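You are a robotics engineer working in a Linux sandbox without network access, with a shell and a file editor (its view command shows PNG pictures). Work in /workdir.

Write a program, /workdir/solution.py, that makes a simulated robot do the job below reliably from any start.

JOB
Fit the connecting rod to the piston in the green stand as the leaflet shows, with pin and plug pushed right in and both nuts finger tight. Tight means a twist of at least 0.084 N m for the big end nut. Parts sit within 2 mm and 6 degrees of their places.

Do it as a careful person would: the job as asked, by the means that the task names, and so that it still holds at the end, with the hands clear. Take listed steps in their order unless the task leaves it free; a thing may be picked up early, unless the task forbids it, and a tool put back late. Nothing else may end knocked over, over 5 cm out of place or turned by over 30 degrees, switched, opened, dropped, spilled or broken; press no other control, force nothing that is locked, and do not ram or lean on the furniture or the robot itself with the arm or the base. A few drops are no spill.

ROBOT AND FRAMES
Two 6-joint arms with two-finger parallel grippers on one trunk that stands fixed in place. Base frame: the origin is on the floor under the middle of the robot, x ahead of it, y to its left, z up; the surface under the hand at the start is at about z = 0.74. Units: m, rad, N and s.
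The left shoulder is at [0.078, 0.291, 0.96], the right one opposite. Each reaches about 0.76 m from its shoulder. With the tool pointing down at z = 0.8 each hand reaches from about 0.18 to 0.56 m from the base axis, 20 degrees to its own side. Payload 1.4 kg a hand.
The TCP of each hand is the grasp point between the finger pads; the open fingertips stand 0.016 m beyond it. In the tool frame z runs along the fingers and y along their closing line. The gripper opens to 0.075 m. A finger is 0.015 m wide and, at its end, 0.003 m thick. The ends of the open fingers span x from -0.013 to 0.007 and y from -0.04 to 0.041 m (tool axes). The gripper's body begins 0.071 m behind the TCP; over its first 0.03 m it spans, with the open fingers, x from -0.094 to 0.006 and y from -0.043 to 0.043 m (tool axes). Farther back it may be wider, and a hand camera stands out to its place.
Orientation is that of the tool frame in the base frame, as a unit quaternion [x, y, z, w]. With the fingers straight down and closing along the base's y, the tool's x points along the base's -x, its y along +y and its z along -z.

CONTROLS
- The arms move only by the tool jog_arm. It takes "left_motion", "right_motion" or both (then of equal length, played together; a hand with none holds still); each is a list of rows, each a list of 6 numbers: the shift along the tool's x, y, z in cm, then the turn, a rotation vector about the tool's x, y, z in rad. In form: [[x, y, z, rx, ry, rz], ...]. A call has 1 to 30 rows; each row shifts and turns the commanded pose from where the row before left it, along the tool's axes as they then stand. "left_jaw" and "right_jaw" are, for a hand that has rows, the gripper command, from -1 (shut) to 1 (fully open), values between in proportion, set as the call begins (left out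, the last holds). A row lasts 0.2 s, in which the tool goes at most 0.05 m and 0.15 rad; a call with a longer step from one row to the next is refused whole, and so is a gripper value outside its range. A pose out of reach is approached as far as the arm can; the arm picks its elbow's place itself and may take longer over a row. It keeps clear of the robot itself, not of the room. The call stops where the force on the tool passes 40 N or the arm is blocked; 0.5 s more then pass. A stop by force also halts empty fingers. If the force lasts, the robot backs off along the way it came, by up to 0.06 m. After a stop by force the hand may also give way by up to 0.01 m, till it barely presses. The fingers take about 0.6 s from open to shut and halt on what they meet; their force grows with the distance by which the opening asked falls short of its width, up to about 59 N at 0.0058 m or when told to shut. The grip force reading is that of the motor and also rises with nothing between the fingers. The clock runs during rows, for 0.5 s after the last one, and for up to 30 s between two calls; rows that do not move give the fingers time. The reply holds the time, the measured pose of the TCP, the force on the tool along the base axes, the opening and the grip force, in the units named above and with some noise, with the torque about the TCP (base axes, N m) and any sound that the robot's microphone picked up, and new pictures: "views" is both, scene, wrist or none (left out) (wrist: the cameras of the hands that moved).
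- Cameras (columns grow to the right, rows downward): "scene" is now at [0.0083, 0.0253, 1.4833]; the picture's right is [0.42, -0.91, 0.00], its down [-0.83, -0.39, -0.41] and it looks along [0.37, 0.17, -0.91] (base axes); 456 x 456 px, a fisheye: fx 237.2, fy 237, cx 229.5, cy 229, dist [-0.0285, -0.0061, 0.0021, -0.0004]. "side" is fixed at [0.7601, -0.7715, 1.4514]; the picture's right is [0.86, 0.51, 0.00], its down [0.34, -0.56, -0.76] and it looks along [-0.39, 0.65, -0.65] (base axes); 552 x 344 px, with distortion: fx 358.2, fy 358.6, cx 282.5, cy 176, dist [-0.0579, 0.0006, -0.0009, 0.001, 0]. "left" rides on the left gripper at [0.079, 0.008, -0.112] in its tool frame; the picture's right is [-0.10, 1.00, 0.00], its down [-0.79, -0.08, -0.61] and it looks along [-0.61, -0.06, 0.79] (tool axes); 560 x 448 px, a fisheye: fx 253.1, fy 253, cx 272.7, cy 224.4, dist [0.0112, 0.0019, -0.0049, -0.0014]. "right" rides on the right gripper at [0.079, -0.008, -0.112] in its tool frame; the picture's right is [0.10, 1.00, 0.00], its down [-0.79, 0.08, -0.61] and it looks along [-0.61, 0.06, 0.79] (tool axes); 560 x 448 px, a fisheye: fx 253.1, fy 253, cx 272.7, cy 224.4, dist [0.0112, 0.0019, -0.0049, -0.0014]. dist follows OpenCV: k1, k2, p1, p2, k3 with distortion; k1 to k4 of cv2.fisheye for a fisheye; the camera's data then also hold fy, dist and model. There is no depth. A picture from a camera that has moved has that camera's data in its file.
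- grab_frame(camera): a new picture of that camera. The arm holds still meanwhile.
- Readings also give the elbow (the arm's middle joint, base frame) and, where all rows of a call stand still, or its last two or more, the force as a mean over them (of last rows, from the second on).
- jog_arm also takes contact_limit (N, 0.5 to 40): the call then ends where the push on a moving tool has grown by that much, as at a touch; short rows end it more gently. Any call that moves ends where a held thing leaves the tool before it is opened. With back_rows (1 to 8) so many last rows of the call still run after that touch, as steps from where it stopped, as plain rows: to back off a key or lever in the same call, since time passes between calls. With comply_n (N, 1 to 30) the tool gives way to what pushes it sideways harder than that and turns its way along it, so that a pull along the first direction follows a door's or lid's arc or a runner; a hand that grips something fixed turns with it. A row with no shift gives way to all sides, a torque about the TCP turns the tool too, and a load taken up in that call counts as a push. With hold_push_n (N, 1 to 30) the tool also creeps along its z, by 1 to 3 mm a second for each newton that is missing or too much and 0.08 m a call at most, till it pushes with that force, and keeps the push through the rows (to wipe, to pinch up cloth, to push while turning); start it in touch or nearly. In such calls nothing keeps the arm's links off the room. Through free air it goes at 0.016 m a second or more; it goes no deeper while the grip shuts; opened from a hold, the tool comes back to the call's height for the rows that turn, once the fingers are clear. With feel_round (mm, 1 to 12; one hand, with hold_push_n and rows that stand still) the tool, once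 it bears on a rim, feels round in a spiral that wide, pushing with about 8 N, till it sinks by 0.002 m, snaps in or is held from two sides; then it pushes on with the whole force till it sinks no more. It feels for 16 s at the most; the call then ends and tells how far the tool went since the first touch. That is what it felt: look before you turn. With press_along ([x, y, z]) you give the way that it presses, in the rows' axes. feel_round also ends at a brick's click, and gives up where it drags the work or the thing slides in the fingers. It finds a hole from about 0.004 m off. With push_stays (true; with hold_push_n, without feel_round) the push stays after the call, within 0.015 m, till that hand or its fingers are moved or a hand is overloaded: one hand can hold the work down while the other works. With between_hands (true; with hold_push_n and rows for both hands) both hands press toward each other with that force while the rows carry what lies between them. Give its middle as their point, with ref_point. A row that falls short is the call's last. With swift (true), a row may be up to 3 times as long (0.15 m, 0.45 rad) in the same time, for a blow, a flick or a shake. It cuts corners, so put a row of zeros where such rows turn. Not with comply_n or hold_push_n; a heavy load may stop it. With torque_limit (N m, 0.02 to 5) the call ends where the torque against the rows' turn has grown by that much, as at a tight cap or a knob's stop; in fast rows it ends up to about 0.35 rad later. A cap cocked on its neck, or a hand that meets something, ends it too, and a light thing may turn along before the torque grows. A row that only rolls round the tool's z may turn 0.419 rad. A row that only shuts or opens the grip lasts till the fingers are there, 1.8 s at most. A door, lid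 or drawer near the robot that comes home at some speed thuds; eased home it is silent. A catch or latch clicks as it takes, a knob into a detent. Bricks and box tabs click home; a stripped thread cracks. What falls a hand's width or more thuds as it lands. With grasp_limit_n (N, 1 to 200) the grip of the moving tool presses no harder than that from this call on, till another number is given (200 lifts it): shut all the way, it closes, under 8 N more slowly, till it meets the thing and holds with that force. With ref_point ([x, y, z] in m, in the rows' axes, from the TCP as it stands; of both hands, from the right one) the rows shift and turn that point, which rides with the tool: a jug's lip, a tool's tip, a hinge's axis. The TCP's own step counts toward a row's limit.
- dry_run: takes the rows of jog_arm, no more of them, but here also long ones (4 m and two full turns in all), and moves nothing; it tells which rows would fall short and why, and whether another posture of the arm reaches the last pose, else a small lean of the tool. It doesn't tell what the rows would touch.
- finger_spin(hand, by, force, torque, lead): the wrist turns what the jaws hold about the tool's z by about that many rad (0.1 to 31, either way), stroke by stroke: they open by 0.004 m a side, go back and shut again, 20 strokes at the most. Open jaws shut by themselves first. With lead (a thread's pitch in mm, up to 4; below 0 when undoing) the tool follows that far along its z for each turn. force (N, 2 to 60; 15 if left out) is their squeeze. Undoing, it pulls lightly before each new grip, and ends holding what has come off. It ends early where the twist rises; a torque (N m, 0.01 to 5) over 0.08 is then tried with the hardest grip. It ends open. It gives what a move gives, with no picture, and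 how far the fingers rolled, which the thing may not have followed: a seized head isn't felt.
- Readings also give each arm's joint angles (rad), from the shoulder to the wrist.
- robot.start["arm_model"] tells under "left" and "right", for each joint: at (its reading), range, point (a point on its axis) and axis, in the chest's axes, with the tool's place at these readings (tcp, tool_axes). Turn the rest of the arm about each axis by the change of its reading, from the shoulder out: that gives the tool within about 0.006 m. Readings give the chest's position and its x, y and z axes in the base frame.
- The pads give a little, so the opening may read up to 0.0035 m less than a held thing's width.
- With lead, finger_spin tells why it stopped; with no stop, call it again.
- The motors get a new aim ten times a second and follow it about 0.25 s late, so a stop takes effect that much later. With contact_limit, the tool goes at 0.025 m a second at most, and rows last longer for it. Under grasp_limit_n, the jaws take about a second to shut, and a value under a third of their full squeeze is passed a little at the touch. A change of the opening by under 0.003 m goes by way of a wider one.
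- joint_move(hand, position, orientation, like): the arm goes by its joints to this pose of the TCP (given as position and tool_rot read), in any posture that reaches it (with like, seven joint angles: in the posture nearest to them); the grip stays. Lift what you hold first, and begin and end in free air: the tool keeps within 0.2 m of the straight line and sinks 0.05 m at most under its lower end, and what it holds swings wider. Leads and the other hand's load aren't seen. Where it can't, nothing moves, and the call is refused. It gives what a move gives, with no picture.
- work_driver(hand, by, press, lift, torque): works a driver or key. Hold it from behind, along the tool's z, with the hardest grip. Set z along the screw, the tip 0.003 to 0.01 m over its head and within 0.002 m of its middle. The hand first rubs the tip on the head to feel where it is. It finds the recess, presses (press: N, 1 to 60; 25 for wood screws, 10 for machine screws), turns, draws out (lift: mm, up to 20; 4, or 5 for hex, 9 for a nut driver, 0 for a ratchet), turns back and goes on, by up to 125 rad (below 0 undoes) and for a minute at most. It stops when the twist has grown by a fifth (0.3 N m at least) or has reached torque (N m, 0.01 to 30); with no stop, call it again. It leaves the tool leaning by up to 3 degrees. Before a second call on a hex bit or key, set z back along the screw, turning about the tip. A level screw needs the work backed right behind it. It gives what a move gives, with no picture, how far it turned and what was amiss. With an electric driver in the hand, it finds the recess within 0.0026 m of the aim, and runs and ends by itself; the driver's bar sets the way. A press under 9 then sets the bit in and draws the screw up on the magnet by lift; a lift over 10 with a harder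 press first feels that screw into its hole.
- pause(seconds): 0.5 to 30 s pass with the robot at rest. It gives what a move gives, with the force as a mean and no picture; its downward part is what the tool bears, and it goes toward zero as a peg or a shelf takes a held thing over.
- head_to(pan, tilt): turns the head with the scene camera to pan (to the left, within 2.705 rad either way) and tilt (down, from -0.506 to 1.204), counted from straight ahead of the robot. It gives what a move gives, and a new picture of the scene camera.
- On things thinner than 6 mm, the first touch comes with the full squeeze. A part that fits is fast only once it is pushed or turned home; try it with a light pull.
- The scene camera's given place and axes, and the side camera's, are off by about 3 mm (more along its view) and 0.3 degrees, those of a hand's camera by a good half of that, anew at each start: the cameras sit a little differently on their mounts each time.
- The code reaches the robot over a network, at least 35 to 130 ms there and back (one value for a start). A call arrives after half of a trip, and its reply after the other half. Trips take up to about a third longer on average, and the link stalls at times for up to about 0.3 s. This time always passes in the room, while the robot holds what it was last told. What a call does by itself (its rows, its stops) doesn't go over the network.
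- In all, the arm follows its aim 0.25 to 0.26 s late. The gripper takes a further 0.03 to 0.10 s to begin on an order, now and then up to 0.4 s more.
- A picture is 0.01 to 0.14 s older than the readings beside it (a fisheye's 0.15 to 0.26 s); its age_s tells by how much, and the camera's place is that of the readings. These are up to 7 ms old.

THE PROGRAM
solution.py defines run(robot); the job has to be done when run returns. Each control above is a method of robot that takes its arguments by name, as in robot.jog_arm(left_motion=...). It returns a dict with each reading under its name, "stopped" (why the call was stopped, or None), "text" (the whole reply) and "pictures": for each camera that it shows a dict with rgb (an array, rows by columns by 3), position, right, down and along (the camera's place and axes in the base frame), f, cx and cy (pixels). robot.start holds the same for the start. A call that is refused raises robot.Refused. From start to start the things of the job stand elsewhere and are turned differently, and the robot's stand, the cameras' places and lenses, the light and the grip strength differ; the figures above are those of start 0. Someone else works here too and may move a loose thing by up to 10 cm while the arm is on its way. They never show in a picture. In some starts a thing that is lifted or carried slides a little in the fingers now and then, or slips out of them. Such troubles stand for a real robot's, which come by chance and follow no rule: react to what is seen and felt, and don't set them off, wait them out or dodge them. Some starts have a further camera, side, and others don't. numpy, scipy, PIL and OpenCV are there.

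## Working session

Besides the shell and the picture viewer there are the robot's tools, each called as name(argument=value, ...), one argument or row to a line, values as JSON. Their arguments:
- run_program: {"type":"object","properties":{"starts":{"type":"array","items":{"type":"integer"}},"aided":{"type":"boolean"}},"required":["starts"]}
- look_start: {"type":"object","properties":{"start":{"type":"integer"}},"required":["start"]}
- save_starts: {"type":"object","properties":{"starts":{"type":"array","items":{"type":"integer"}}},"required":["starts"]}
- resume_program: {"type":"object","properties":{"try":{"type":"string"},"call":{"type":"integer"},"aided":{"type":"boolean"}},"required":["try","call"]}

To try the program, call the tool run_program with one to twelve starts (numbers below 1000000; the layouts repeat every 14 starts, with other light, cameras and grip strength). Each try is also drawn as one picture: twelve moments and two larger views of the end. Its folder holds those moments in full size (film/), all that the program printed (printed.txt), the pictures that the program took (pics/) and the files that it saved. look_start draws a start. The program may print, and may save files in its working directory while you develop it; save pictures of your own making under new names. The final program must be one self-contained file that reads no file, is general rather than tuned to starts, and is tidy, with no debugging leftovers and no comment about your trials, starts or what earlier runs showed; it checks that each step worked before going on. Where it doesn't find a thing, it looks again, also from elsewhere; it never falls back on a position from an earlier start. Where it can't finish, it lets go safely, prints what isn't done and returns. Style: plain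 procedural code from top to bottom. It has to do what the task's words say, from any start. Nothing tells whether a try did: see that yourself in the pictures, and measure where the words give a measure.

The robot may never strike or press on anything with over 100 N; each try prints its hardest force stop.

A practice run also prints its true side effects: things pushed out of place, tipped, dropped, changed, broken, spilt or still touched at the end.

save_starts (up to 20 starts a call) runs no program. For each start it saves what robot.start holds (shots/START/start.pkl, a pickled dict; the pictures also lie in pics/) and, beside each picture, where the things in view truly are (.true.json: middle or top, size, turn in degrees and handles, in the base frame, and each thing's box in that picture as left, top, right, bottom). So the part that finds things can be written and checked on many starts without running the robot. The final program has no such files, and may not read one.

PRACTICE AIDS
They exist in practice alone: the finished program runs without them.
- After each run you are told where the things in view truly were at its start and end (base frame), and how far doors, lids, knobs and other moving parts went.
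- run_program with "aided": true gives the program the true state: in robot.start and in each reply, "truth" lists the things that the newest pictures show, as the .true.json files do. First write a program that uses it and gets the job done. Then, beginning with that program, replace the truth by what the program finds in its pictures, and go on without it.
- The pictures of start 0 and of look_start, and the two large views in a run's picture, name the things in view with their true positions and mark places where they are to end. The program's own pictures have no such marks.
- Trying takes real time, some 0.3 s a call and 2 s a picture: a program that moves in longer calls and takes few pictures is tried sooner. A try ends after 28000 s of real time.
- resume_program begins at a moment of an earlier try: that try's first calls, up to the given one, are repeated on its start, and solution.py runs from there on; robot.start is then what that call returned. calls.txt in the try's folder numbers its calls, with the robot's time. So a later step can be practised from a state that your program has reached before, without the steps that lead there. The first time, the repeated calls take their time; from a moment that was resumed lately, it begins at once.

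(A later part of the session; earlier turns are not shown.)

```bash
cd /workdir; cat src/90_fit.py
```

```text
# ---------------------------------------------------------------- fitting the parts

def misfit(job, name, point=np.zeros(3)):
    """How far a point of a part is from its place, in mm along the stand's axes."""
    return (apply(inv(seat(job, name)) @ where(job, name), point) - point) / MM


def sight_work(job, arm, name):
    """Take a picture at the stand, and learn from it where the hand and the seat of a part are."""
    view, wandering = look(job, arm), slot(arm["hand"]).start + np.arange(6)
    job["cov"][wandering, wandering] += (0.6 * PLAY) ** 2
    for other in ["stand"] + dict(pin=["piston"], plug=["piston"], shell=["rod"]).get(name, []):
        sight(job, view, other)
    return view


def way_in(job, name):
    return job["at"]["stand"][:3, :3] @ (EX if name in ("pin", "plug") else -EZ)


def to_go(job, name, point=np.zeros(3)):
    """How many mm a point of a part has still to go along its way in."""
    return (apply(seat(job, name), point) - apply(where(job, name), point)) @ way_in(job, name) / MM


def before_seat(job, name, mm):
    return pose(p=-mm * MM * way_in(job, name)) @ seat(job, name)


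def offer(job, arm, mm):
    """Bring the held part to so many mm before its seat, checking it against the stand in pictures on the way."""
    name = arm["holds"]
    travel(job, arm, seat(job, name) @ STANDOFF[kind(name)] @ inv(arm["grip"]), exact=True)
    if not sight_held(job, sight_work(job, arm, name), spread([1.5, 0.3, 1.5], [1.5, 5, 1.5])):
        return False
    follow(job, arm, line(tool_at(arm), before_seat(job, name, mm) @ inv(arm["grip"]), 4))
    sight_held(job, sight_work(job, arm, name), spread([0.5, 0.2, 0.5], 1))
    log('near', misfit(job, name), between(seat(job, name), where(job, name))[3:] / DEG, lag(arm))
    return True


def press(job, arm, point, step, force, sway=0.0):
    """Move a point of the tool by a step while pushing with a force, and sway it sideways by so many N."""
    n = 14 if sway else 4 + int(norm(step) / 0.003)
    share = np.minimum(np.arange(1, n + 1) / (n - 3), 1)[:, None]
    way, side = unit(force), job["at"]["stand"][:3, 1]
    sways = np.array([[*side, 0, 0, 0], [*np.cross(way, side) * 1.4, 0, 0, 0], [0, 0, 0, *EZ * 0.2 * abs(way[2])]])
    loads = np.r_[force, 0, 0, 0] * np.minimum(np.arange(1, n + 1) / 2, 1)[:, None]
    loads[1:-1] += sway * np.sin(np.arange(n - 2)[:, None] * np.pi / 3 + [0, 1.6, 0.8]) @ sways
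    bear(job, arm, pose(p=share * step) @ tool_at(arm), point, loads)


def work_in(job, arm, point, goal, way, efforts):
    """Push a point of the tool along a way to a goal, with the next effort (force, sway) each time it sticks.

    Returns the mm that it lacks."""
    def lacking():
        return (goal - apply(tool_at(arm), point)) @ way / MM

    for force, sway in efforts:
        left = np.inf
        while 0.3 < lacking() < left - 1.5:
            left = lacking()
            aside = goal - apply(tool_at(arm), point) - left * MM * way
            press(job, arm, point, 0.7 * aside + min(left + 1, 2 if sway else 6) * MM * way, force * way, sway)
            log('  work', force, sway, (apply(tool_at(arm), point) - goal) @ job["at"]["stand"][:3, :3] * 1e3)
    return lacking()


def work_part(job, arm, point, mm, efforts):
    """Push the held part in till a point of it is so many mm before its seat; returns the mm that it lacks."""
    name = arm["holds"]
    return work_in(job, arm, apply(arm["grip"], point), apply(before_seat(job, name, mm), point), way_in(job, name), efforts)


def enter(job, arm, point, entry, inside, efforts):
    """Start a point of the held part through a narrow entry and on till it is inside, both in mm before its seat.

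    Where it lands on an edge, it is drawn back and tried a little to the side."""
    name = arm["holds"]
    way, side = way_in(job, name), job["at"]["stand"][:3, 1]
    for a, b in ((0, 0), (2, 0), (-2, 0), (0, 2), (0, -2), (3.5, 0), (-3.5, 0)):
        tip = apply(arm["grip"], point)
        target = apply(before_seat(job, name, entry), point) + (a * np.cross(way, side) + b * side) * MM
        if way[2] < -0.5:
            arc_down = unit(point_rates(arm, tip)[:3, 1])
            trim(job, arm, tip, target - 3.5 * MM * arc_down, arc_down, 3.5)
            lower(job, arm, tip, to_go(job, name, point) - entry + 5)
        else:
            all(trim(job, arm, tip, target + mm * MM * way, way, 1.5, across) for mm, across in ((-2.5, 1.5), (-0.5, 1), (2, 1.3)))
        log('enter', a, b, misfit(job, name, point))
        if work_in(job, arm, tip, target + (entry - inside) * MM * way, way, efforts) < 1:
            return True
        follow(job, arm, line(tool_at(arm), before_seat(job, name, entry + 6) @ inv(arm["grip"]), 3))
        if not sight_held(job, sight_work(job, arm, name), spread([1, 0.2, 1], [1, 4, 1])):
            break
    return False


def withdraw(job, arm, x, z, **options):
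    """Move the hand by so many mm along the stand's x and z."""
    T = tool_at(arm)
    follow(job, arm, line(T, pose(p=job["at"]["stand"][:3, :3] @ [x * MM, 0, z * MM]) @ T, 6), **options)


def poke(job, arm, end, start, efforts):
    """Push with the shut fingertips along the bore to an end, from so many mm before it. Returns the mm it lacks."""
    way, R = way_in(job, "pin"), job["at"]["stand"][:3, :3] @ tool_axes(0, 52 * DEG)
    T = pose(R, end - (start + 6) * MM * way - R @ CORNER)
    if norm(between(tool_at(arm), T)[:3]) > 0.05 or norm(between(tool_at(arm), T)[3:]) > 0.3:
        travel(job, use(job, arm), pose(p=-0.025 * way) @ T, gap=40, exact=True)
        sight_work(job, arm, "plug")
    set_gap(job, arm, 0)
    follow(job, arm, line(tool_at(arm), T, 4))
    all(trim(job, arm, CORNER, end - mm * MM * way, way, 1.5, 2) for mm in np.linspace(start + 2, 0, 2 + int(start / 6)))
    lacking = work_in(job, arm, CORNER, end + 2 * MM * way, way, efforts) - 2
    withdraw(job, arm, -35, 5)
    return lacking


def step_aside(job, arm):
    """Take the hand's camera to where it sees how far things stand out of the piston's mouth."""
    mouth, way = apply(seat(job, "pin"), EX * (FACE_X - 8) * MM), way_in(job, "pin")
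    aside = rot(EZ * np.sign(bearing(mouth, arm["base"]) - bearing(way)) * 50 * DEG) @ way - 0.3 * EZ
    T, _ = viewpoint(job, arm, mouth, aside, 0.19, margin=0.015)
    travel(job, arm, tool_at(arm) if T is None else T, gap=75)


def insert(job, arm):
    """Bring the held part into its seat, or as far as the fingers can follow. False if it does not go in."""
    name, origin = arm["holds"], np.zeros(3)
    lightly, firmly = [(0.5, 0), (1.5, 0), (2.5, 0), (2, 1)], [(1, 0), (2.5, 0), (4, 1), (6, 1.5)]
    if name == "rod":
        return (offer(job, arm, 33) and enter(job, arm, origin, 26, 21, lightly[:2])
                and enter(job, arm, EZ * 90 * MM, 15, 10.5, firmly)
                and work_part(job, arm, EZ * 90 * MM, 2.5, firmly) < 10)
    if name == "pin":
        return (offer(job, arm, 52) and enter(job, arm, EX * 20.5 * MM, 47.7, 42, lightly)
                and work_part(job, arm, -EX * 10 * MM, 23.5, firmly) < 12)
    if name == "plug":
        fingers_at_face = apply(SEAT[name] @ inv(arm["grip"]), CORNER)[0] / MM - FACE_X
        return (offer(job, arm, 22) and enter(job, arm, EX * 10 * MM, 19, 14, lightly)
                and enter(job, arm, EX * 10 * MM, 11.2, 7, lightly[:2] + [(1.5, 0.7)])
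                and work_part(job, arm, origin, fingers_at_face - 0.5, [(1, 0), (3, 0), (3, 0.7)]) < 2)
    if name == "shell":
        return offer(job, arm, 20) and enter(job, arm, origin, 11, 8, [(0.3, 0), (1, 0.7)])
    if name == "cap":
        return (offer(job, arm, 47) and enter(job, arm, origin, 40, 34, lightly)
                and work_part(job, arm, origin, 3.5, firmly + [(7, 2)]) < 2)
    return offer(job, arm, 22) and enter(job, arm, origin, 16, 9.5, lightly)


def copper_in_mouth(job, view):
    """Whether the plug's head shows in the piston's mouth."""
    ring = rot(EX * np.arange(12)[:, None] * np.pi / 6) @ EY * MM
    pixels = project(view, apply(job["at"]["piston"] @ shift(FACE_X - 2, 0, BORE_Z), [6 * ring, 12 * ring]))
    colours = np.log(lookup(view["image"], pixels) + 6)
    head, around = np.median(colours[..., 0] - colours[..., 2], axis=1)
    log('  copper', head - around)
    return head - around > 0.5


def in_work(job, arm, name, mm):
    """Look whether a part that was let go is about so many mm before its seat, and note how it sits."""
    T = before_seat(job, name, mm)
    slack = spread([4, 0.5, 0.5], 1.5, both(T[:3, :3])) if name in RACK else spread([1, 1, 4], [4, 3, 3])
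    believe(job, name, T, slack + spread(0, [0, 0, 25]) * (kind(name) == "nut"))
    view = sight_work(job, arm, name)
    seen = sight(job, view, name, dict(pin=0.5, plug=0.3).get(name, 0.55))
    log('in_work', name, seen, misfit(job, name), between(seat(job, name), where(job, name))[3:] / DEG, truth(job, name))
    return copper_in_mouth(job, view) if name == "plug" else seen


def is_home(job, name):
    """Whether a part was last seen at its seat. The shell may lie a little askew, since the cap levels it."""
    off = between(seat(job, name), job["at"][name])
    askew = norm(off[3:5] if kind(name) == "nut" else off[3:]) / DEG
    return to_go(job, name) < 1.6 and norm(off[:3]) < 4.5 * MM and askew < (12 if name == "shell" else 5)


def push_pin(job, arm):
    """Push the pin in till its end is at the piston's face; the plug takes it the rest of the way."""
    mouth = apply(seat(job, "pin"), EX * (FACE_X - 1) * MM)
    lacking = poke(job, arm, mouth, max(to_go(job, "pin") - 6, 2), [(0.5, 0), (3, 0), (6, 1), (9, 2)])
    job["at"]["pin"] = before_seat(job, "pin", lacking + 7.7)
    return lacking < 2


def push_plug(job, arm):
    """Push the plug in till it stops, and look from the side whether it is home."""
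    for force in (8, 11, 14):
        log('poked', poke(job, arm, apply(seat(job, "plug"), -EX * 10 * MM), 5, [(1, 0), (force / 2, 0), (force, 0.7)]))
        step_aside(job, arm)
        if in_work(job, arm, "plug", 0) and is_home(job, "plug"):
            return True
    return False


# ---------------------------------------------------------------- turning the nuts

def stroke_plan(job, name):
    """An arm, and tool poses in the seat's frame that take it clockwise round a nut by one or two of its flats."""
    plans = []
    for arm, span, lean in itertools.product(ready_arms(job), (120, 60), (50, 56, 62, 68)):
        yaws = np.arange(span - 100, 101, 5)[:, None] - np.arange(0, span + 1, 7.5)
        sweeps = pose(rot(EZ * DEG * yaws[..., None])) @ grasp_pose((5, 0, 11), lean)
        spare = joints_for(arm, seat(job, name) @ shift(z=15) @ sweeps)[1].min(1)
        if spare.max() > 0.05:
            plans.append((min(spare.max(), 0.28) + 0.002 * (span - lean), arm, sweeps[spare.argmax()]))
            log('strokes', arm['hand'], span, lean, spare.max())
    if not plans:
        raise Unfinished("no hand can turn the " + name)
    return max(plans, key=lambda plan: plan[0])[1:]


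def stroke(job, arm, sweep, feel):
    """Grip the nut and turn it. To feel is to stop on the way: true if the fingers then ride over its corners."""
    gaps = []
    for poses in np.split(sweep[1:], [-6, -3] if feel else []):
        follow(job, arm, poses, gap=0, wait=0 if gaps else 3, down=1.0)
        gaps.append(arm["gap"])
    log('  stroke', np.array(gaps), between(sweep[-1], tool_at(arm)) * 1e3)
    return np.ptp(gaps) > 0.6 and min(gaps) > 9


def tighten(job, name):
    """Turn a nut down its stud, stroke by stroke, till it sits on the cap and the fingers' grip turns it no more."""
    arm, strokes = stroke_plan(job, name)
    half, lead, stuck, missed = len(strokes) // 2, np.zeros(3), 0, 0
    travel(job, use(job, arm), seat(job, name) @ shift(z=22) @ strokes[half], gap=28, exact=True)
    sight_work(job, arm, name)
    follow(job, arm, line(tool_at(arm), seat(job, name) @ strokes[half], 4) + list(seat(job, name) @ strokes[half::-1]))
    for n in range(1000 // len(strokes)):
        if (n % 4 == 0 or stuck > 1) and not in_work(job, arm, name, max(to_go(job, name), 0)):
            job["at"][name] = seat(job, name)
        if stuck > 1 and is_home(job, name) or stuck > 5:
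            break
        sweep = seat(job, name) @ strokes
        trim(job, arm, TIP, apply(sweep[0], TIP), sweep[0][:3, 1], 4, 3)
        stuck = (stuck + 1) * stroke(job, arm, sweep, to_go(job, name) < 2)
        missed = (missed + 1) * (arm["gap"] < 9)
        follow(job, arm, pose(p=np.linspace(0, lead, len(sweep) - 1)) @ sweep[-2::-1], gap=28, wait=2)
        lead = np.clip(lead + 0.7 * (apply(sweep[0], TIP) - apply(tool_at(arm), TIP)), -8 * MM, 8 * MM)
        log('  back', between(sweep[0], tool_at(arm)) * 1e3, lead * 1e3)
        if missed > 1:
            lose(job, name, apply(job["at"]["stand"], -0.06 * EX))
            break
    follow(job, arm, seat(job, name) @ pose(p=np.linspace(0, 25 * MM * EZ, half)) @ strokes[:half])
    return stuck > 1 and is_home(job, name)


# ---------------------------------------------------------------- the job

def put_back(job, arm):
    """Lay the held thing down where it was picked up."""
    travel(job, arm, shift(z=25) @ arm["taken"], exact=True)
    put_down(job, arm, arm["taken"])


def at_stand(job, name):
    return name in job["at"] and norm(misfit(job, name)) < 80 and where(job, name)[2, 3] > BENCH + 0.035


def let_go(job, arm):
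    """Open the fingers; at the stand, draw back to where the part can be seen."""
    name = arm["holds"]
    job["bringer"][name] = arm["hand"]
    release(job, arm)
    if not at_stand(job, name):
        return lose(job, name, job["at"][name][:3, 3])
    job["at"][name] = before_seat(job, name, to_go(job, name) if name in RACK else 7.5 * (kind(name) == "nut"))
    withdraw(job, arm, *dict(rod=(-40, 0), pin=(-30, 0), plug=(-15, 0), nut=(-5, 22)).get(kind(name), (-30, 15)))
    if name == "rod":
        set_gap(job, arm, 75)


def advance(job, name):
    """One try at fitting a part, from wherever it is now. True if it is then home."""
    if holder(job, name) or not at_stand(job, name):
        arm = holder(job, name) or pick(job, name)
        checkpoint(job, name)
        if not insert(job, arm):
            follow(job, arm, line(tool_at(arm), seat(job, name) @ STANDOFF[kind(name)] @ inv(arm["grip"]), 5))
            return put_back(job, arm)
        let_go(job, arm)
    if kind(name) == "nut":
        return tighten(job, name)
    arm = job[job["bringer"][name]]
    if name == "pin":
        if to_go(job, name) < 36:  # it went deep enough in the fingers for the bore to bear it
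            return push_pin(job, arm)
        step_aside(job, arm)
    if not in_work(job, arm, name, to_go(job, name)):
        return lose(job, name, apply(job["at"]["stand"], -0.06 * EX))
    checkpoint(job, name + 'in')
    if name in RACK:
        return push_pin(job, arm) if name == "pin" else push_plug(job, arm)
    if is_home(job, name):
        return True
    grasp(job, name, next(plan for plan in fitting_grasps(job, name) if plan["arm"] is arm))
    return False


def fit_part(job, name):
    """Fit a part and check that it is home, trying again where it is not."""
    for _ in range(7):
        try:
            if advance(job, name):
                job["fitted"].append(name)
                believe(job, name, seat(job, name), spread([0.5, 0.5, 0.2], 0.3))
                checkpoint(job, name + 'done')
                return
        except Slipped as trouble:
            print("Trying again: %s." % trouble)
            log('SLIPPED', name)
            let_go(job, holder(job, name))
        except (Unfinished, job["robot"].Refused) as trouble:
            print("Trying again: %s." % trouble)
            log(traceback.format_exc(limit=-3))
    raise Unfinished("the %s would not go home" % name)


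def stand_back(job, arm):
    """Lay down what the hand still holds and take it clear of the work."""
    try:
        if arm["holds"]:
            put_back(job, arm)
        park(job, arm)
    except (Unfinished, job["robot"].Refused) as trouble:
        print("The %s hand stays where it is: %s." % (arm["hand"], trouble))
        job["robot"].jog_arm(**{arm["hand"] + "_motion": [[0] * 6] * 4, arm["hand"] + "_jaw": 1})


def run(robot):
    job = make_job(robot)
    try:
        for hand in HANDS:
            anchor(job, job[hand], job[hand]["read"])
        find_stand(job)
        find_leaflet(job)
        survey(job, loose(job))
        for hand in HANDS:
            calibrate(job, use(job, job[hand]))
        checkpoint(job, 'cal')
        for name in SEAT:
            fit_part(job, name)
        if not push_plug(job, job[job["bringer"]["plug"]]):  # work on the big end rocks the rod, which can walk the plug out
            job["fitted"].remove("plug")
            raise Unfinished("the plug would not stay home")
        print("All parts are fitted.")
    except (Unfinished, robot.Refused) as trouble:
        print("Stopped: %s. Not fitted: %s." % (trouble, ", ".join(name for name in SEAT if name not in job["fitted"])))
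        log(traceback.format_exc())
    for hand in HANDS:
        stand_back(job, job[hand])
```

```bash
cd /workdir; cat src/80_pick.py; cat src/60_motion.py
```

```text
# ---------------------------------------------------------------- picking things up

SEAT = {"rod": shift(z=BORE_Z), "pin": shift(z=BORE_Z), "plug": shift(-19.3, 0, BORE_Z), "shell": shift(z=JOINT_Z),
        "cap": shift(z=JOINT_Z), "nut 1": shift(0, STUD_Y, CAP_TOP), "nut 2": shift(0, -STUD_Y, CAP_TOP)}
STANDOFF = dict(rod=shift(-40, 0, 47), pin=shift(-66), plug=shift(-42), shell=shift(z=72), cap=shift(z=60),
                nut=shift(z=34))

# How each thing is held for fitting: the fingertips' place in its frame, the width between them, the leans allowed.
FITTING_GRASP = dict(rod=((2.2, 0, 48), 17, (70, 66, 73)), pin=((-11, 0, -1.5), 15.8, (45, 48, 42)),
                     plug=((-11.5, 0, -1.9), 16.3, (45, 42, 48)), shell=((-9.8, 0, -4), 40, (46, 50, 42, 38)),
                     cap=((3, 0, 8.5), 66, (45, 50, 40, 35)), nut=((4.5, 0, 8), 13, (48, 51, 44, 40, 35)))

# Where each thing can be pinched just to move it: a point in its frame, the closing line, the width, and a cost.
PINCHES = dict(rod=[((0, 0, 62), EY, 18, 0), ((0, 0, 62), EX, 10, 0)] + [((0, y, 118.15), EZ, 55.7, 1) for y in (-27, 27)],
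               cap=[((0, 0, 11), EY, 66, 0), ((0, 0, 15), EX, 25, 0)], pin=[((0, 0, 0), EX, 41, 0.3)] + [((0, 0, 0), rot(EX * a * DEG) @ EY, 16, 0) for a in range(0, 180, 30)],
               shell=[((-10, 0, -4), EY, 40, 0.3), ((10, 0, -4), EY, 40, 0.3), ((0, 0, -14), EX, 25, 0)],
               plug=[((-6.5, 0, 0), rot(EX * a * DEG) @ EY, 16, 0) for a in range(0, 180, 15)],
               nut=[((0, 0, 6.3), line, 14, 0) for line in [EZ] + [rot(EZ * a * DEG) @ EY for a in range(0, 180, 10)]])


def grasp_pose(tip, lean):
    """A tool pose that heads along x, from the fingertips' place (mm) and the lean (degrees)."""
    R = tool_axes(0, lean * DEG)
    return pose(R, np.array(tip) * MM - R @ TIP)


def likenesses(name):
    """The turns after which a thing is the same as before, or becomes so when it is gripped."""
    if kind(name) == "nut":
        return [turn(EZ * yaw * DEG) for yaw in range(0, 360, 15) if yaw % 60 != 30]
    return [shift()] if name == "plug" else [shift(), HALF_TURN]


def seat(job, name, arm=None):
    """Where a part belongs, going by the part that carries it. A nut faces the arm that brings it."""
    carrier = "stand" if name == "rod" else "piston" if name in ("pin", "plug") else "rod"
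    T = job["at"][carrier] @ inv(SEAT.get(carrier, shift())) @ SEAT[name]
    arm = arm or holder(job, name)
    if kind(name) == "nut" and arm:
        return T @ turn(EZ * (bearing(T[:3, 3], arm["base"]) - bearing(T[:3, 0])))
    return T


def fitting_grasps(job, name):
    """The grasps in which a thing can be fitted. 'tool' is the tool's pose in the frame of a likeness of it."""
    tip, width, leans = FITTING_GRASP[kind(name)]
    grasps = []
    for arm, (rank, lean) in itertools.product(ready_arms(job), enumerate(leans)):
        G = grasp_pose(tip, lean)
        q, spare = joints_for(arm, seat(job, name, arm) @ np.array([STANDOFF[kind(name)] @ G, G]))
        if spare.min() > 0.08 and clearance(job, arm, q, BODY_BALLS, [name]).min() > 0.003:
            cost = 0.15 * rank + 0.1 / spare.min()
            grasps += [dict(arm=arm, like=S, tool=G, width=width, cost=cost + 0.3 * abs(np.sin(3 * bearing(S[:3, 0]))))
                       for S in likenesses(name)]
    return grasps


def pinch_grasps(job, name, leans, tilts):
    """Grasps that are good enough to move a resting thing, for pairs of a lean and a tilt to the side."""
    T, grasps = job["at"][name], []
    floor = lowest(name, T) + 3.5 * MM
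    for (point, closing, width, cost), back in itertools.product(PINCHES[kind(name)], (-1, 1)):
        centre, slope = apply(T, np.array(point) * MM), T[2, :3] @ closing
        if abs(slope) < 0.35 and centre[2] > middle(name, T)[2] - 8 * MM:
            tilt = tilts * 14 / width - back * slope
            R = rot(EZ * (bearing(T[:3, :3] @ closing) + back * np.pi / 2)) @ rot(EX * tilt[:, None]) @ tool_axes(0, leans[:, None])
            tips = centre + 3 * MM * R[..., 2]
            bottom = tips[:, 2] - np.abs(R[:, 2]) @ [6.5, opening(width) / 2, 1.5] * MM
            tools = inv(T) @ pose(R, tips + np.maximum(floor - bottom, 0)[:, None] * EZ - R @ TIP)
            grasps += [dict(arm=arm, like=shift(), tool=G, width=width, cost=cost + more, end=T)
                       for arm in ready_arms(job) for G, more in zip(tools, 0.3 * np.abs(leans) + 6 * tilts ** 2)]
    return grasps


def tips_needed(name, T):
    """By how many quarter turns a resting thing has to be tipped before it can be taken for fitting."""
    up = T[2, :3]
    return round(dict(rod=1 - abs(up[0]), pin=abs(up[0]), plug=abs(up[0]), nut=1 - abs(up[2])).get(kind(name), 1 - up[2]))


def tipping_grasps(job, name):
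    """Grasps in which a thing can be swung about the closing line, so that it falls on a better side when let go."""
    T, grasps = job["at"][name], []
    for lean in np.array([48, 40, -30, -38]) * DEG:
        for plan in pinch_grasps(job, name, np.array([lean]), np.zeros(1)):
            tool = T @ plan["tool"]
            end = turn(tool[:3, 1] * np.sign(lean) * 78 * DEG, apply(tool, TIP)) @ T
            if tips_needed(name, end) < tips_needed(name, T):
                grasps.append(dict(plan, end=end))
    return grasps


def opening(width):
    return min(width + 16, 75)


def strain(job, name, arm, width, tools):
    """How awkward it is for an arm to grasp a thing at these tool poses and lift it; infinite where it cannot."""
    q, spare = joints_for(arm, np.array([tools, shift(z=25) @ tools]))
    cost, reached = np.full(len(tools), np.inf), spare.min(0) > 0.05
    q, spare = q[:, reached], spare.min(0)[reached]
    support = ["bench", "block"] if lowest(name, job["at"][name]) > BENCH + 0.005 else ["bench"]
    room = np.minimum(clearance(job, arm, q, BODY_BALLS, [name]) - 0.002,
                      clearance(job, arm, q, finger_balls(opening(width)), [name] + support)).min(0)
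    cost[reached] = 0.1 * norm(q[0, :, 4:]) ** 2 + 0.08 / spare + np.where(room > -0.001, 0.005 / (room + 0.003), np.inf)
    return cost + sum(0.7 * (np.abs((tools - T) * [1, 1, 1, 30]).max((1, 2)) < 0.15) for T in job["tried"])


def ranked(job, name, grasps):
    """Those of the grasps that can be made on the thing where it lies, the easiest first."""
    found = []
    for hand, width in sorted({(plan["arm"]["hand"], plan["width"]) for plan in grasps}):
        group = [plan for plan in grasps if plan["arm"] is job[hand] and plan["width"] == width]
        tools = job["at"][name] @ np.array([plan["like"] @ plan["tool"] for plan in group])
        found += [dict(plan, cost=plan["cost"] + more)
                  for plan, more in zip(group, strain(job, name, job[hand], width, tools)) if more < np.inf]
    return sorted(found, key=lambda plan: plan["cost"])


def handier_place(job, name, grasps, wanted):
    """One of the grasps, with a 'goal' for the tool that sets the thing down where a wanted grasp can be made."""
    T, random, n = job["at"][name], job["random"], 1200
    centre, balls = middle(name, T) * [1, 1, 0], box_balls(name)
    spots = apply(job["at"]["stand"], random.uniform([-0.28, -0.33, 0], [-0.05, 0.33, 0], (n, 3))) * [1, 1, 0]
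    yaws = random.uniform(-np.pi, np.pi, n)
    moves = pose(rot(EZ * yaws[:, None]), spots) @ pose(p=-centre)
    room = box_room(job, (moves @ T @ pose(p=balls[:, None, :3]))[..., :3, 3].swapaxes(0, 1), balls[:, 3], [name])
    free = (room > 0.025) & (spots[:, 0] > 0.3)
    moves, cost = moves[free], (norm(spots - centre) + 0.1 * np.abs(yaws))[free] + 0.01 / room[free]
    wanted = sorted(wanted, key=lambda plan: plan["cost"])[:14]
    if wanted:
        cost += 2 * np.min([plan["cost"] + strain(job, name, plan["arm"], plan["width"], moves @ T @ plan["like"] @ plan["tool"])
                            for plan in wanted], axis=0)
    choices = []
    for plan in grasps:
        if len(choices) < 12 and all(plan["arm"] is not other["arm"] or norm(between(plan["tool"], other["tool"])) > 0.35
                                     for other in choices):
            tool = plan["end"] @ plan["tool"]
            fingers = apply(tool, finger_balls(opening(plan["width"]))[:, :3])
            bottom = min(lowest(name, plan["end"]), fingers[:, 2].min() - 4 * MM)
            goals = moves @ pose(p=(BENCH + MM - bottom) * EZ) @ tool
            total = plan["cost"] + cost + strain(job, name, plan["arm"], plan["width"], goals)
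            choices.append(dict(plan, goal=goals[total.argmin()], cost=total.min()))
    return min((plan for plan in choices if plan["cost"] < np.inf), key=lambda plan: plan["cost"], default=None)


def plan_grasp(job, name):
    """A grasp for fitting a thing, or else one with a goal on the bench that brings such a grasp nearer."""
    tipped = tips_needed(name, job["at"][name])
    wanted = tipping_grasps(job, name) if tipped else fitting_grasps(job, name)
    direct = ranked(job, name, wanted)
    plan = None
    if not direct or direct[0]["cost"] > 2:
        n = 2400 // len(PINCHES[kind(name)])
        leans, tilts = job["random"].triangular(-20, 48, 56, n) * DEG, job["random"].triangular(-28, 0, 28, n) * DEG
        shifting = ranked(job, name, pinch_grasps(job, name, leans, tilts))
        if shifting and wanted and (not direct or direct[0]["cost"] > shifting[0]["cost"] + 1):
            plan = handier_place(job, name, shifting, wanted)
    if direct and not plan:
        plan = handier_place(job, name, direct, []) if tipped else direct[0]
    if not plan:
        raise Unfinished("no hand can take the %s from where it lies to its place" % name)
    log('plan', name, plan['arm']['hand'] + ' %.1f' % plan['cost'], plan.get('goal', [None])[0], direct and direct[0]['cost'])
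    return plan


def grasp(job, name, plan):
    """Take a thing and lift it a little. False if it is no longer there or does not sit well in the fingers."""
    arm, G, width, exact = use(job, plan["arm"]), plan["tool"], plan["width"], "goal" not in plan
    job["at"][name] = job["at"][name] @ plan["like"]
    T = job["at"][name] @ G
    job["tried"].append(T)
    overs = pose(p=np.outer([0.05, 0.03, 0, -0.02], T[:3, 2] * [1, 1, 0]) + np.outer([0.095, 0.085, 0.08, 0.07], EZ)) @ T
    for over in overs[strain(job, name, arm, width, overs) < np.inf][:exact and name not in ("rod", "cap")]:
        travel(job, arm, over, gap=opening(width))
        sight(job, look(job, arm), name)
    travel(job, arm, shift(z=25) @ job["at"][name] @ G, gap=opening(width), exact=True)
    if not sight(job, look(job, arm), name, 0.35 if name in job["fallen"] else 0.5):
        return False
    T = job["at"][name] @ G
    follow(job, arm, line(shift(z=25) @ T, T, 4))
    for back in range(4):
        aim = (TIP, apply(T @ shift(z=-back), TIP), T[:3, 2], *((0.8, 1.3) if exact and name != "rod" else (1.5, 1.5)))
        trim(job, arm, *aim)
        relax(job, arm)
        trim(job, arm, *aim)
        send(job, arm, [], gap=0, rest=5, grasp_limit_n=45 if name == "rod" else 30)
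        log('  shut', arm['gap'], (apply(inv(T) @ tool_at(arm), TIP) - TIP) * 1e3)
        if not racked(job, name) or arm["gap"] < width + 0.5 or back == 3:
            break
        set_gap(job, arm, opening(width))  # the fingers have met the rails that the part lies on
    missed = apply(inv(T) @ tool_at(arm), TIP) - TIP
    if not (width - 5 if exact else 7) < arm["gap"] < width + 3:
        set_gap(job, arm, opening(width))
        return rise(job, arm)
    arm.update(holds=name, grip=pose(p=-missed * [1, 0, 1]) @ inv(G), taken=tool_at(arm))
    follow(job, arm, line(tool_at(arm), shift(z=30) @ T, 5), wait=2)
    log('grasp', name, arm['hand'], arm['gap'], between(inv(G), arm['grip']) * 1e3)
    return not exact or sight_held(job, look(job, arm), spread(1.5, [3, 5, 3])) or put_down(job, arm, T)


def rise(job, arm):
    follow(job, arm, line(tool_at(arm), shift(z=30) @ tool_at(arm), 8))


def release(job, arm):
    """Take the strain off the arm and open the fingers. The plug is let go under the push, or it would slide out."""
    name, gap = arm["holds"], opening(arm["gap"] - 2)
    T, arm["holds"] = where(job, name), None
    believe(job, name, T, spread(2, 3))
    if name == "plug" and T[2, 3] > BENCH + 0.04:
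        send(job, arm, [], gap=21, rest=4)
    relax(job, arm)
    set_gap(job, arm, gap)


def put_down(job, arm, T):
    """Lower the tool to this pose, let go and rise again."""
    follow(job, arm, line(tool_at(arm), T, 4))
    lower(job, arm, TIP, np.clip((tool_at(arm) - T)[2, 3] / MM + 1, 0, 8))
    release(job, arm)
    rise(job, arm)


def pick(job, name):
    """Take a thing with a grasp in which it can be fitted, after moving or tipping it if need be."""
    for _ in range(7):
        locate(job, name)
        plan = plan_grasp(job, name)
        if grasp(job, name, plan):
            if "goal" not in plan:
                return plan["arm"]
            travel(job, plan["arm"], shift(z=25) @ plan["goal"])
            put_down(job, plan["arm"], plan["goal"])
    raise Unfinished("the %s could not be picked up" % name)


# ---------------------------------------------------------------- keeping clear

# Balls (x, y, z, radius) that fill a hand's camera, its bracket, the motor and the fingers' rail, in the tool's frame.
BODY_BALLS = np.array([(84, 0, -119, 21)] + [(x, 0, -116, 8) for x in (0, 20, 40, 60)]
                      + [(-44, 0, z, 34) for z in (-100, -130, -160)]
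                      + [(x, y, -78, 16) for x in (-82, -57, -32, -6) for y in (-32, 0, 32)]) * MM


def finger_balls(gap):
    rows = ((12, 1.8, -7), (4, 2, -13), (-5, 2.5, -20), (-15, 3, -27), (-29, 6, -36), (-44, 9, -46), (-60, 11, -76))
    return np.array([(x, side * (gap / 2 + r), z, r) for z, r, back in rows for side in (1, -1)
                     for x in np.linspace(back + r, 7 - r, 2 + -back // 18)]) * MM


def box_balls(name):
    """Balls that fill a thing's boxes, in its own frame."""
    balls = []
    for low, high in np.array(BOXES[kind(name)], float):
        r = (high - low).min() / 2
        rows = [np.linspace(a + r, b - r, int(np.ceil((b - a) / r / 1.2 - 0.7))) for a, b in zip(low, high)]
        balls += [(*centre, r) for centre in itertools.product(*rows)]
    return np.array(balls) * MM


def load_balls(arm, gap):
    """The balls of a hand together with what it holds."""
    balls = np.vstack([BODY_BALLS, finger_balls(gap)])
    if not arm["holds"]:
        return balls
    held = box_balls(arm["holds"])
    return np.vstack([balls, np.c_[apply(arm["grip"], held[:, :3]), held[:, 3]]])


def arm_balls(arm, q, balls):
    """Centres and radii of the hand's balls, of balls along the links, and of the motor that juts from the wrist."""
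    T, (_, places, axes) = tool_at(arm, q), skeleton(arm, q)
    hand = np.einsum("...ij,nj->...ni", T[..., :3, :3], balls[:, :3]) + T[..., None, :3, 3]
    share = np.linspace(0.2, 1, 5)[:, None]
    links = [places[..., [i], :] * (1 - share) + places[..., [i + 1], :] * share for i in (1, 2)]
    motor = places[..., [4], :] - axes[..., [4], :] * np.array([[0], [0.04], [0.075]])
    return np.concatenate([hand, *links, motor], -2), np.r_[balls[:, 3], [0.05] * 10, [0.04] * 3]


def box_room(job, centres, radii, ignore):
    """How far balls keep from the furniture and the things that no hand holds."""
    boxes = job["furniture"] + [(T, box) for name, T in job["at"].items() for box in BOXES[kind(name)]
                                if name not in ignore and not holder(job, name)]
    room = np.ones(centres.shape[:-2])
    for T, (low, high) in boxes:
        outside = np.abs(apply(inv(T), centres) - np.add(low, high) / 2 * MM) - np.subtract(high, low) / 2 * MM
        room = np.minimum(room, (norm(np.maximum(outside, 0)) + np.minimum(outside.max(-1), 0) - radii).min(-1))
    return room


def clearance(job, arm, q, balls, ignore=(), other=None):
    """How far the arm keeps from the bench, the things on it and perhaps the other arm, at joint readings."""
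    centres, radii = arm_balls(arm, q, balls)
    room = np.minimum((centres[..., 2] - BENCH - radii).min(-1) + ("bench" in ignore),
                      box_room(job, centres, radii, ignore))
    for centre, radius in zip(*arm_balls(other, other["q"], BODY_BALLS)) if other else ():
        room = np.minimum(room, (norm(centres - centre) - radii - radius - 0.03).min(-1))
    return room


def other_arm(job, arm):
    return job[HANDS[1 - HANDS.index(arm["hand"])]]


def joint_line(a, b, step):
    return np.linspace(a, b, int(np.abs((b - a) * [1.4, 1.4, 1, 1, 1, 0.8]).max() / step) + 2)[1:]


def free_path(job, arm, goal, balls, first):
    """Joint rows to the goal that keep a margin, or as much of it as the two ends allow.

    The first attempt is straight; later ones rise and stray more and more."""
    start, random, other = arm["q"], job["random"], other_arm(job, arm)
    ends = clearance(job, arm, np.array([start, goal]), balls, (), other)
    for margin, attempt in itertools.product((0.025, 0.008), range(first, 150)):
        rise, stray = min(0.015 * attempt, 0.2) * random.uniform(0.3, 1, 2), min(0.006 * attempt, 0.35)
        bases = [[(start + goal) / 2], [start, goal], [start], [goal]][attempt % 4] if attempt else []
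        vias = [np.clip(q + up * np.array([0, -3.2, 1.6, 1, 0, 0]) + random.normal(0, stray, 6),
                        *(arm["limits"] + [0.1, -0.1]).T) for q, up in zip(bases, rise)]
        legs = list(itertools.pairwise([start, *vias, goal]))
        fine = np.vstack([joint_line(a, b, 0.04) for a, b in legs])
        tips = skeleton(arm, np.vstack([start, fine]))[0][:, :3, 3]
        gone = np.cumsum(norm(np.diff(tips, axis=0)))
        need = np.minimum(ends[0] + 10 * margin * gone, ends[1] + 10 * margin * (gone[-1] - gone)) - 0.004
        near_trunk = norm(tips[:, :2]).min() < 0.24
        if not near_trunk and (clearance(job, arm, fine, balls, (), other) >= np.minimum(need, margin)).all():
            return np.vstack([joint_line(a, b, 0.11) for a, b in legs])
    raise Unfinished("no free way for the %s arm" % arm["hand"])


# ---------------------------------------------------------------- moving

def anchor(job, arm, T):
    """Command a pose outright; rows only add to the commanded pose, which so drifts from what it is thought to be."""
    arm["command"] = T
    take_readings(job, job["robot"].joint_move(hand=arm["hand"], position=T[:3, 3].tolist(),
                                               orientation=Rotation.from_matrix(T[:3, :3]).as_quat().tolist()))


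def send(job, arm, commands, gap=None, wait=0, rest=0, **options):
    """Play commanded tool poses, with still rows before and after them. False if the arm was stopped."""
    hand, rows = arm["hand"], [[0.0] * 6] * wait
    for goal in commands:
        step = between(arm["command"], goal)
        n = int(max(norm(step[:3]) / 0.048, norm(step[3:]) / 0.145)) + 1
        for i in range(n):
            R = nudge(arm["command"], step * i / n)[:3, :3]
            rows.append(np.r_[100 * step[:3] @ R / n, step[3:] @ R / n].tolist())
        arm["command"] = goal
    rows += [[0.0] * 6] * rest
    if gap is not None:
        options[hand + "_jaw"] = float(np.clip(gap / 37.5 - 1, -1, 1))
    for first in range(0, len(rows), 30):
        reply = job["robot"].jog_arm(**{hand + "_motion": rows[first:first + 30]}, **options)
        take_readings(job, reply)
        slipped = arm["holds"] and (arm["gap"] < 6 or "left the tool" in str(reply["stopped"]))
        if slipped or reply["stopped"] or "out of reach" in reply["text"]:
            anchor(job, arm, arm["read"])
            if slipped:
                raise Slipped("the %s slipped out of the fingers" % arm["holds"])
            return False
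    return True


def ways_along(arm, rows):
    """For each row of joint angles, the way in which each joint has last turned."""
    ways, way, last = [], np.zeros(6), arm["q"]
    for q in rows:
        way, last = np.clip(way + (q - last) / 0.002, -1, 1), q
        ways.append(way)
    return np.array(ways)


def run_joints(job, arm, rows, down=0.0, **options):
    """Take the joints through these angles, bearing down with so many N, and bring them to rest."""
    ways = ways_along(arm, rows)
    rows, ways = np.vstack([rows, [rows[-1]] * 3]) - SAG, np.vstack([ways, [ways[-1]] * 2, np.zeros(6)])
    torque = -down * statics(arm, rows)[1][:, 2]
    torque[-1] = 0
    return send(job, arm, command_for(arm, rows, ways, torque), **options)


def follow(job, arm, poses, **options):
    """Take the tool through these true poses."""
    rows, spare = joints_for(arm, np.array(poses))
    if spare.min() < -0.12:
        raise Unfinished("the %s arm does not reach" % arm["hand"])
    return run_joints(job, arm, rows, **options)


def line(A, B, mm):
    """Poses from A to B, about so many mm apart."""
    step = between(A, B)
    n = int(max(norm(step[:3]), 0.1 * norm(step[3:])) / (mm * MM)) + 1
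    return [nudge(A, step * (i + 1) / n) for i in range(n)]


def travel(job, arm, T, gap=None, exact=False):
    """Go to a true pose by a free way; exact if fine work is to follow."""
    goal, spare = joints_for(arm, T)
    if spare < -0.05:
        raise Unfinished("the %s arm does not reach" % arm["hand"])
    for first in (0, 5, 13):
        rows = np.vstack([arm["q"], free_path(job, arm, goal, load_balls(arm, gap or arm["gap"]), first)])
        eased = goal + np.outer([0.45, 0.15, 0.04, 0], rows[-2] - goal)
        wait = 3 if gap and gap < arm["gap"] - 3 and len(rows) < 8 else 0
        if run_joints(job, arm, np.vstack([rows[1:-1], eased]), gap=gap, wait=wait):
            return anchor(job, arm, arm["command"]) if exact else None
    raise Unfinished("the %s arm was stopped on its way" % arm["hand"])


def step_joints(job, arm, steps, more=0.0, rest=1, **options):
    """Turn some joints by small angles; the others are left to their friction, which holds them still."""
    way = np.sign(steps)
    return send(job, arm, command_for(arm, arm["q"] + steps + more * way, way), rest=rest, **options)


def relax(job, arm, **options):
    """Let the arm stay where it is without pushing."""
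    step_joints(job, arm, np.zeros((1, 6)), **options)


def point_rates(arm, point):
    """How each joint nudges the tool, told about a point of the tool's frame."""
    return carried(tool_at(arm)[:3, :3] @ point) @ statics(arm, arm["q"])[1]


def best_step(rates, error):
    """The turn of the few joints that best takes away a weighted error; each joint that turns adds its jitter."""
    steps = []
    for joints in (list(c) for n in (1, 2, 3) for c in itertools.combinations(range(5), n)):
        steps.append(np.zeros(6))
        steps[-1][joints] = np.linalg.solve((rates.T @ rates + 400 * np.eye(6))[joints][:, joints], (error @ rates)[joints])
    return min(steps, key=lambda s: norm(error - rates @ s) ** 2 + ((rates * JITTER * (s != 0)) ** 2).sum() / 4 + 400 * s @ s)


def trim(job, arm, point, target, way=-EZ, along=1.2, across=1.0):
    """Bring a point of the tool to a target, to within so many mm along and across a way.

    On the way it learns the joints' friction, unless it fails, since then it may have been in touch."""
    weights = (np.eye(3) / across + np.outer(way, way) * (1 / along - 1 / across)) / MM
    friction = arm["friction"]
    for _ in range(9):
        error = weights @ (target - apply(tool_at(arm), point))
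        if norm(error) < 1:
            return True
        step, q = np.clip(best_step(weights @ point_rates(arm, point)[:3], error), -0.05, 0.05), arm["q"]
        if not step_joints(job, arm, step[None]):
            break
        lacking = (step - (arm["q"] - q)) * np.sign(step)
        more = np.clip(600 * lacking, np.where(lacking > 0.6 * np.abs(step), 2.5, -4), 4)
        arm["friction"] = np.clip(arm["friction"] + more * np.array([step > 0, step < 0]), -10, 16)
    arm["friction"] = friction
    return False


def lower(job, arm, point, mm):
    """Lower a point of the tool by the shoulder alone, which adds no sideways jitter."""
    step = np.eye(6)[1] * -mm * MM / point_rates(arm, point)[2, 1]
    step_joints(job, arm, np.linspace(0, 1, int(abs(mm) / 2.5) + 2)[1:, None] * step)


def bear(job, arm, poses, point, loads, **options):
    """Go through true poses while bearing with a load (force and torque, base axes) at a point of the tool."""
    torque = np.array(loads) @ point_rates(arm, point)
    q = joints_for(arm, np.array(poses))[0]
    return send(job, arm, command_for(arm, q, np.tanh((q - arm["q"] + torque / STIFFNESS) / 0.01), torque), **options)


def set_gap(job, arm, gap, **options):
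    """Open or shut the fingers with the arm at rest."""
    relax(job, arm, gap=gap, rest=5, **options)


def rest_pose(arm):
    side = 1 if arm["hand"] == "left" else -1
    return tool_at(arm, np.array([0.95 * side, 0.05, 1.5, 1.35, 0, 0]))


def park(job, arm):
    if norm(between(tool_at(arm), rest_pose(arm))[:3]) > 0.03:
        travel(job, arm, rest_pose(arm))
```

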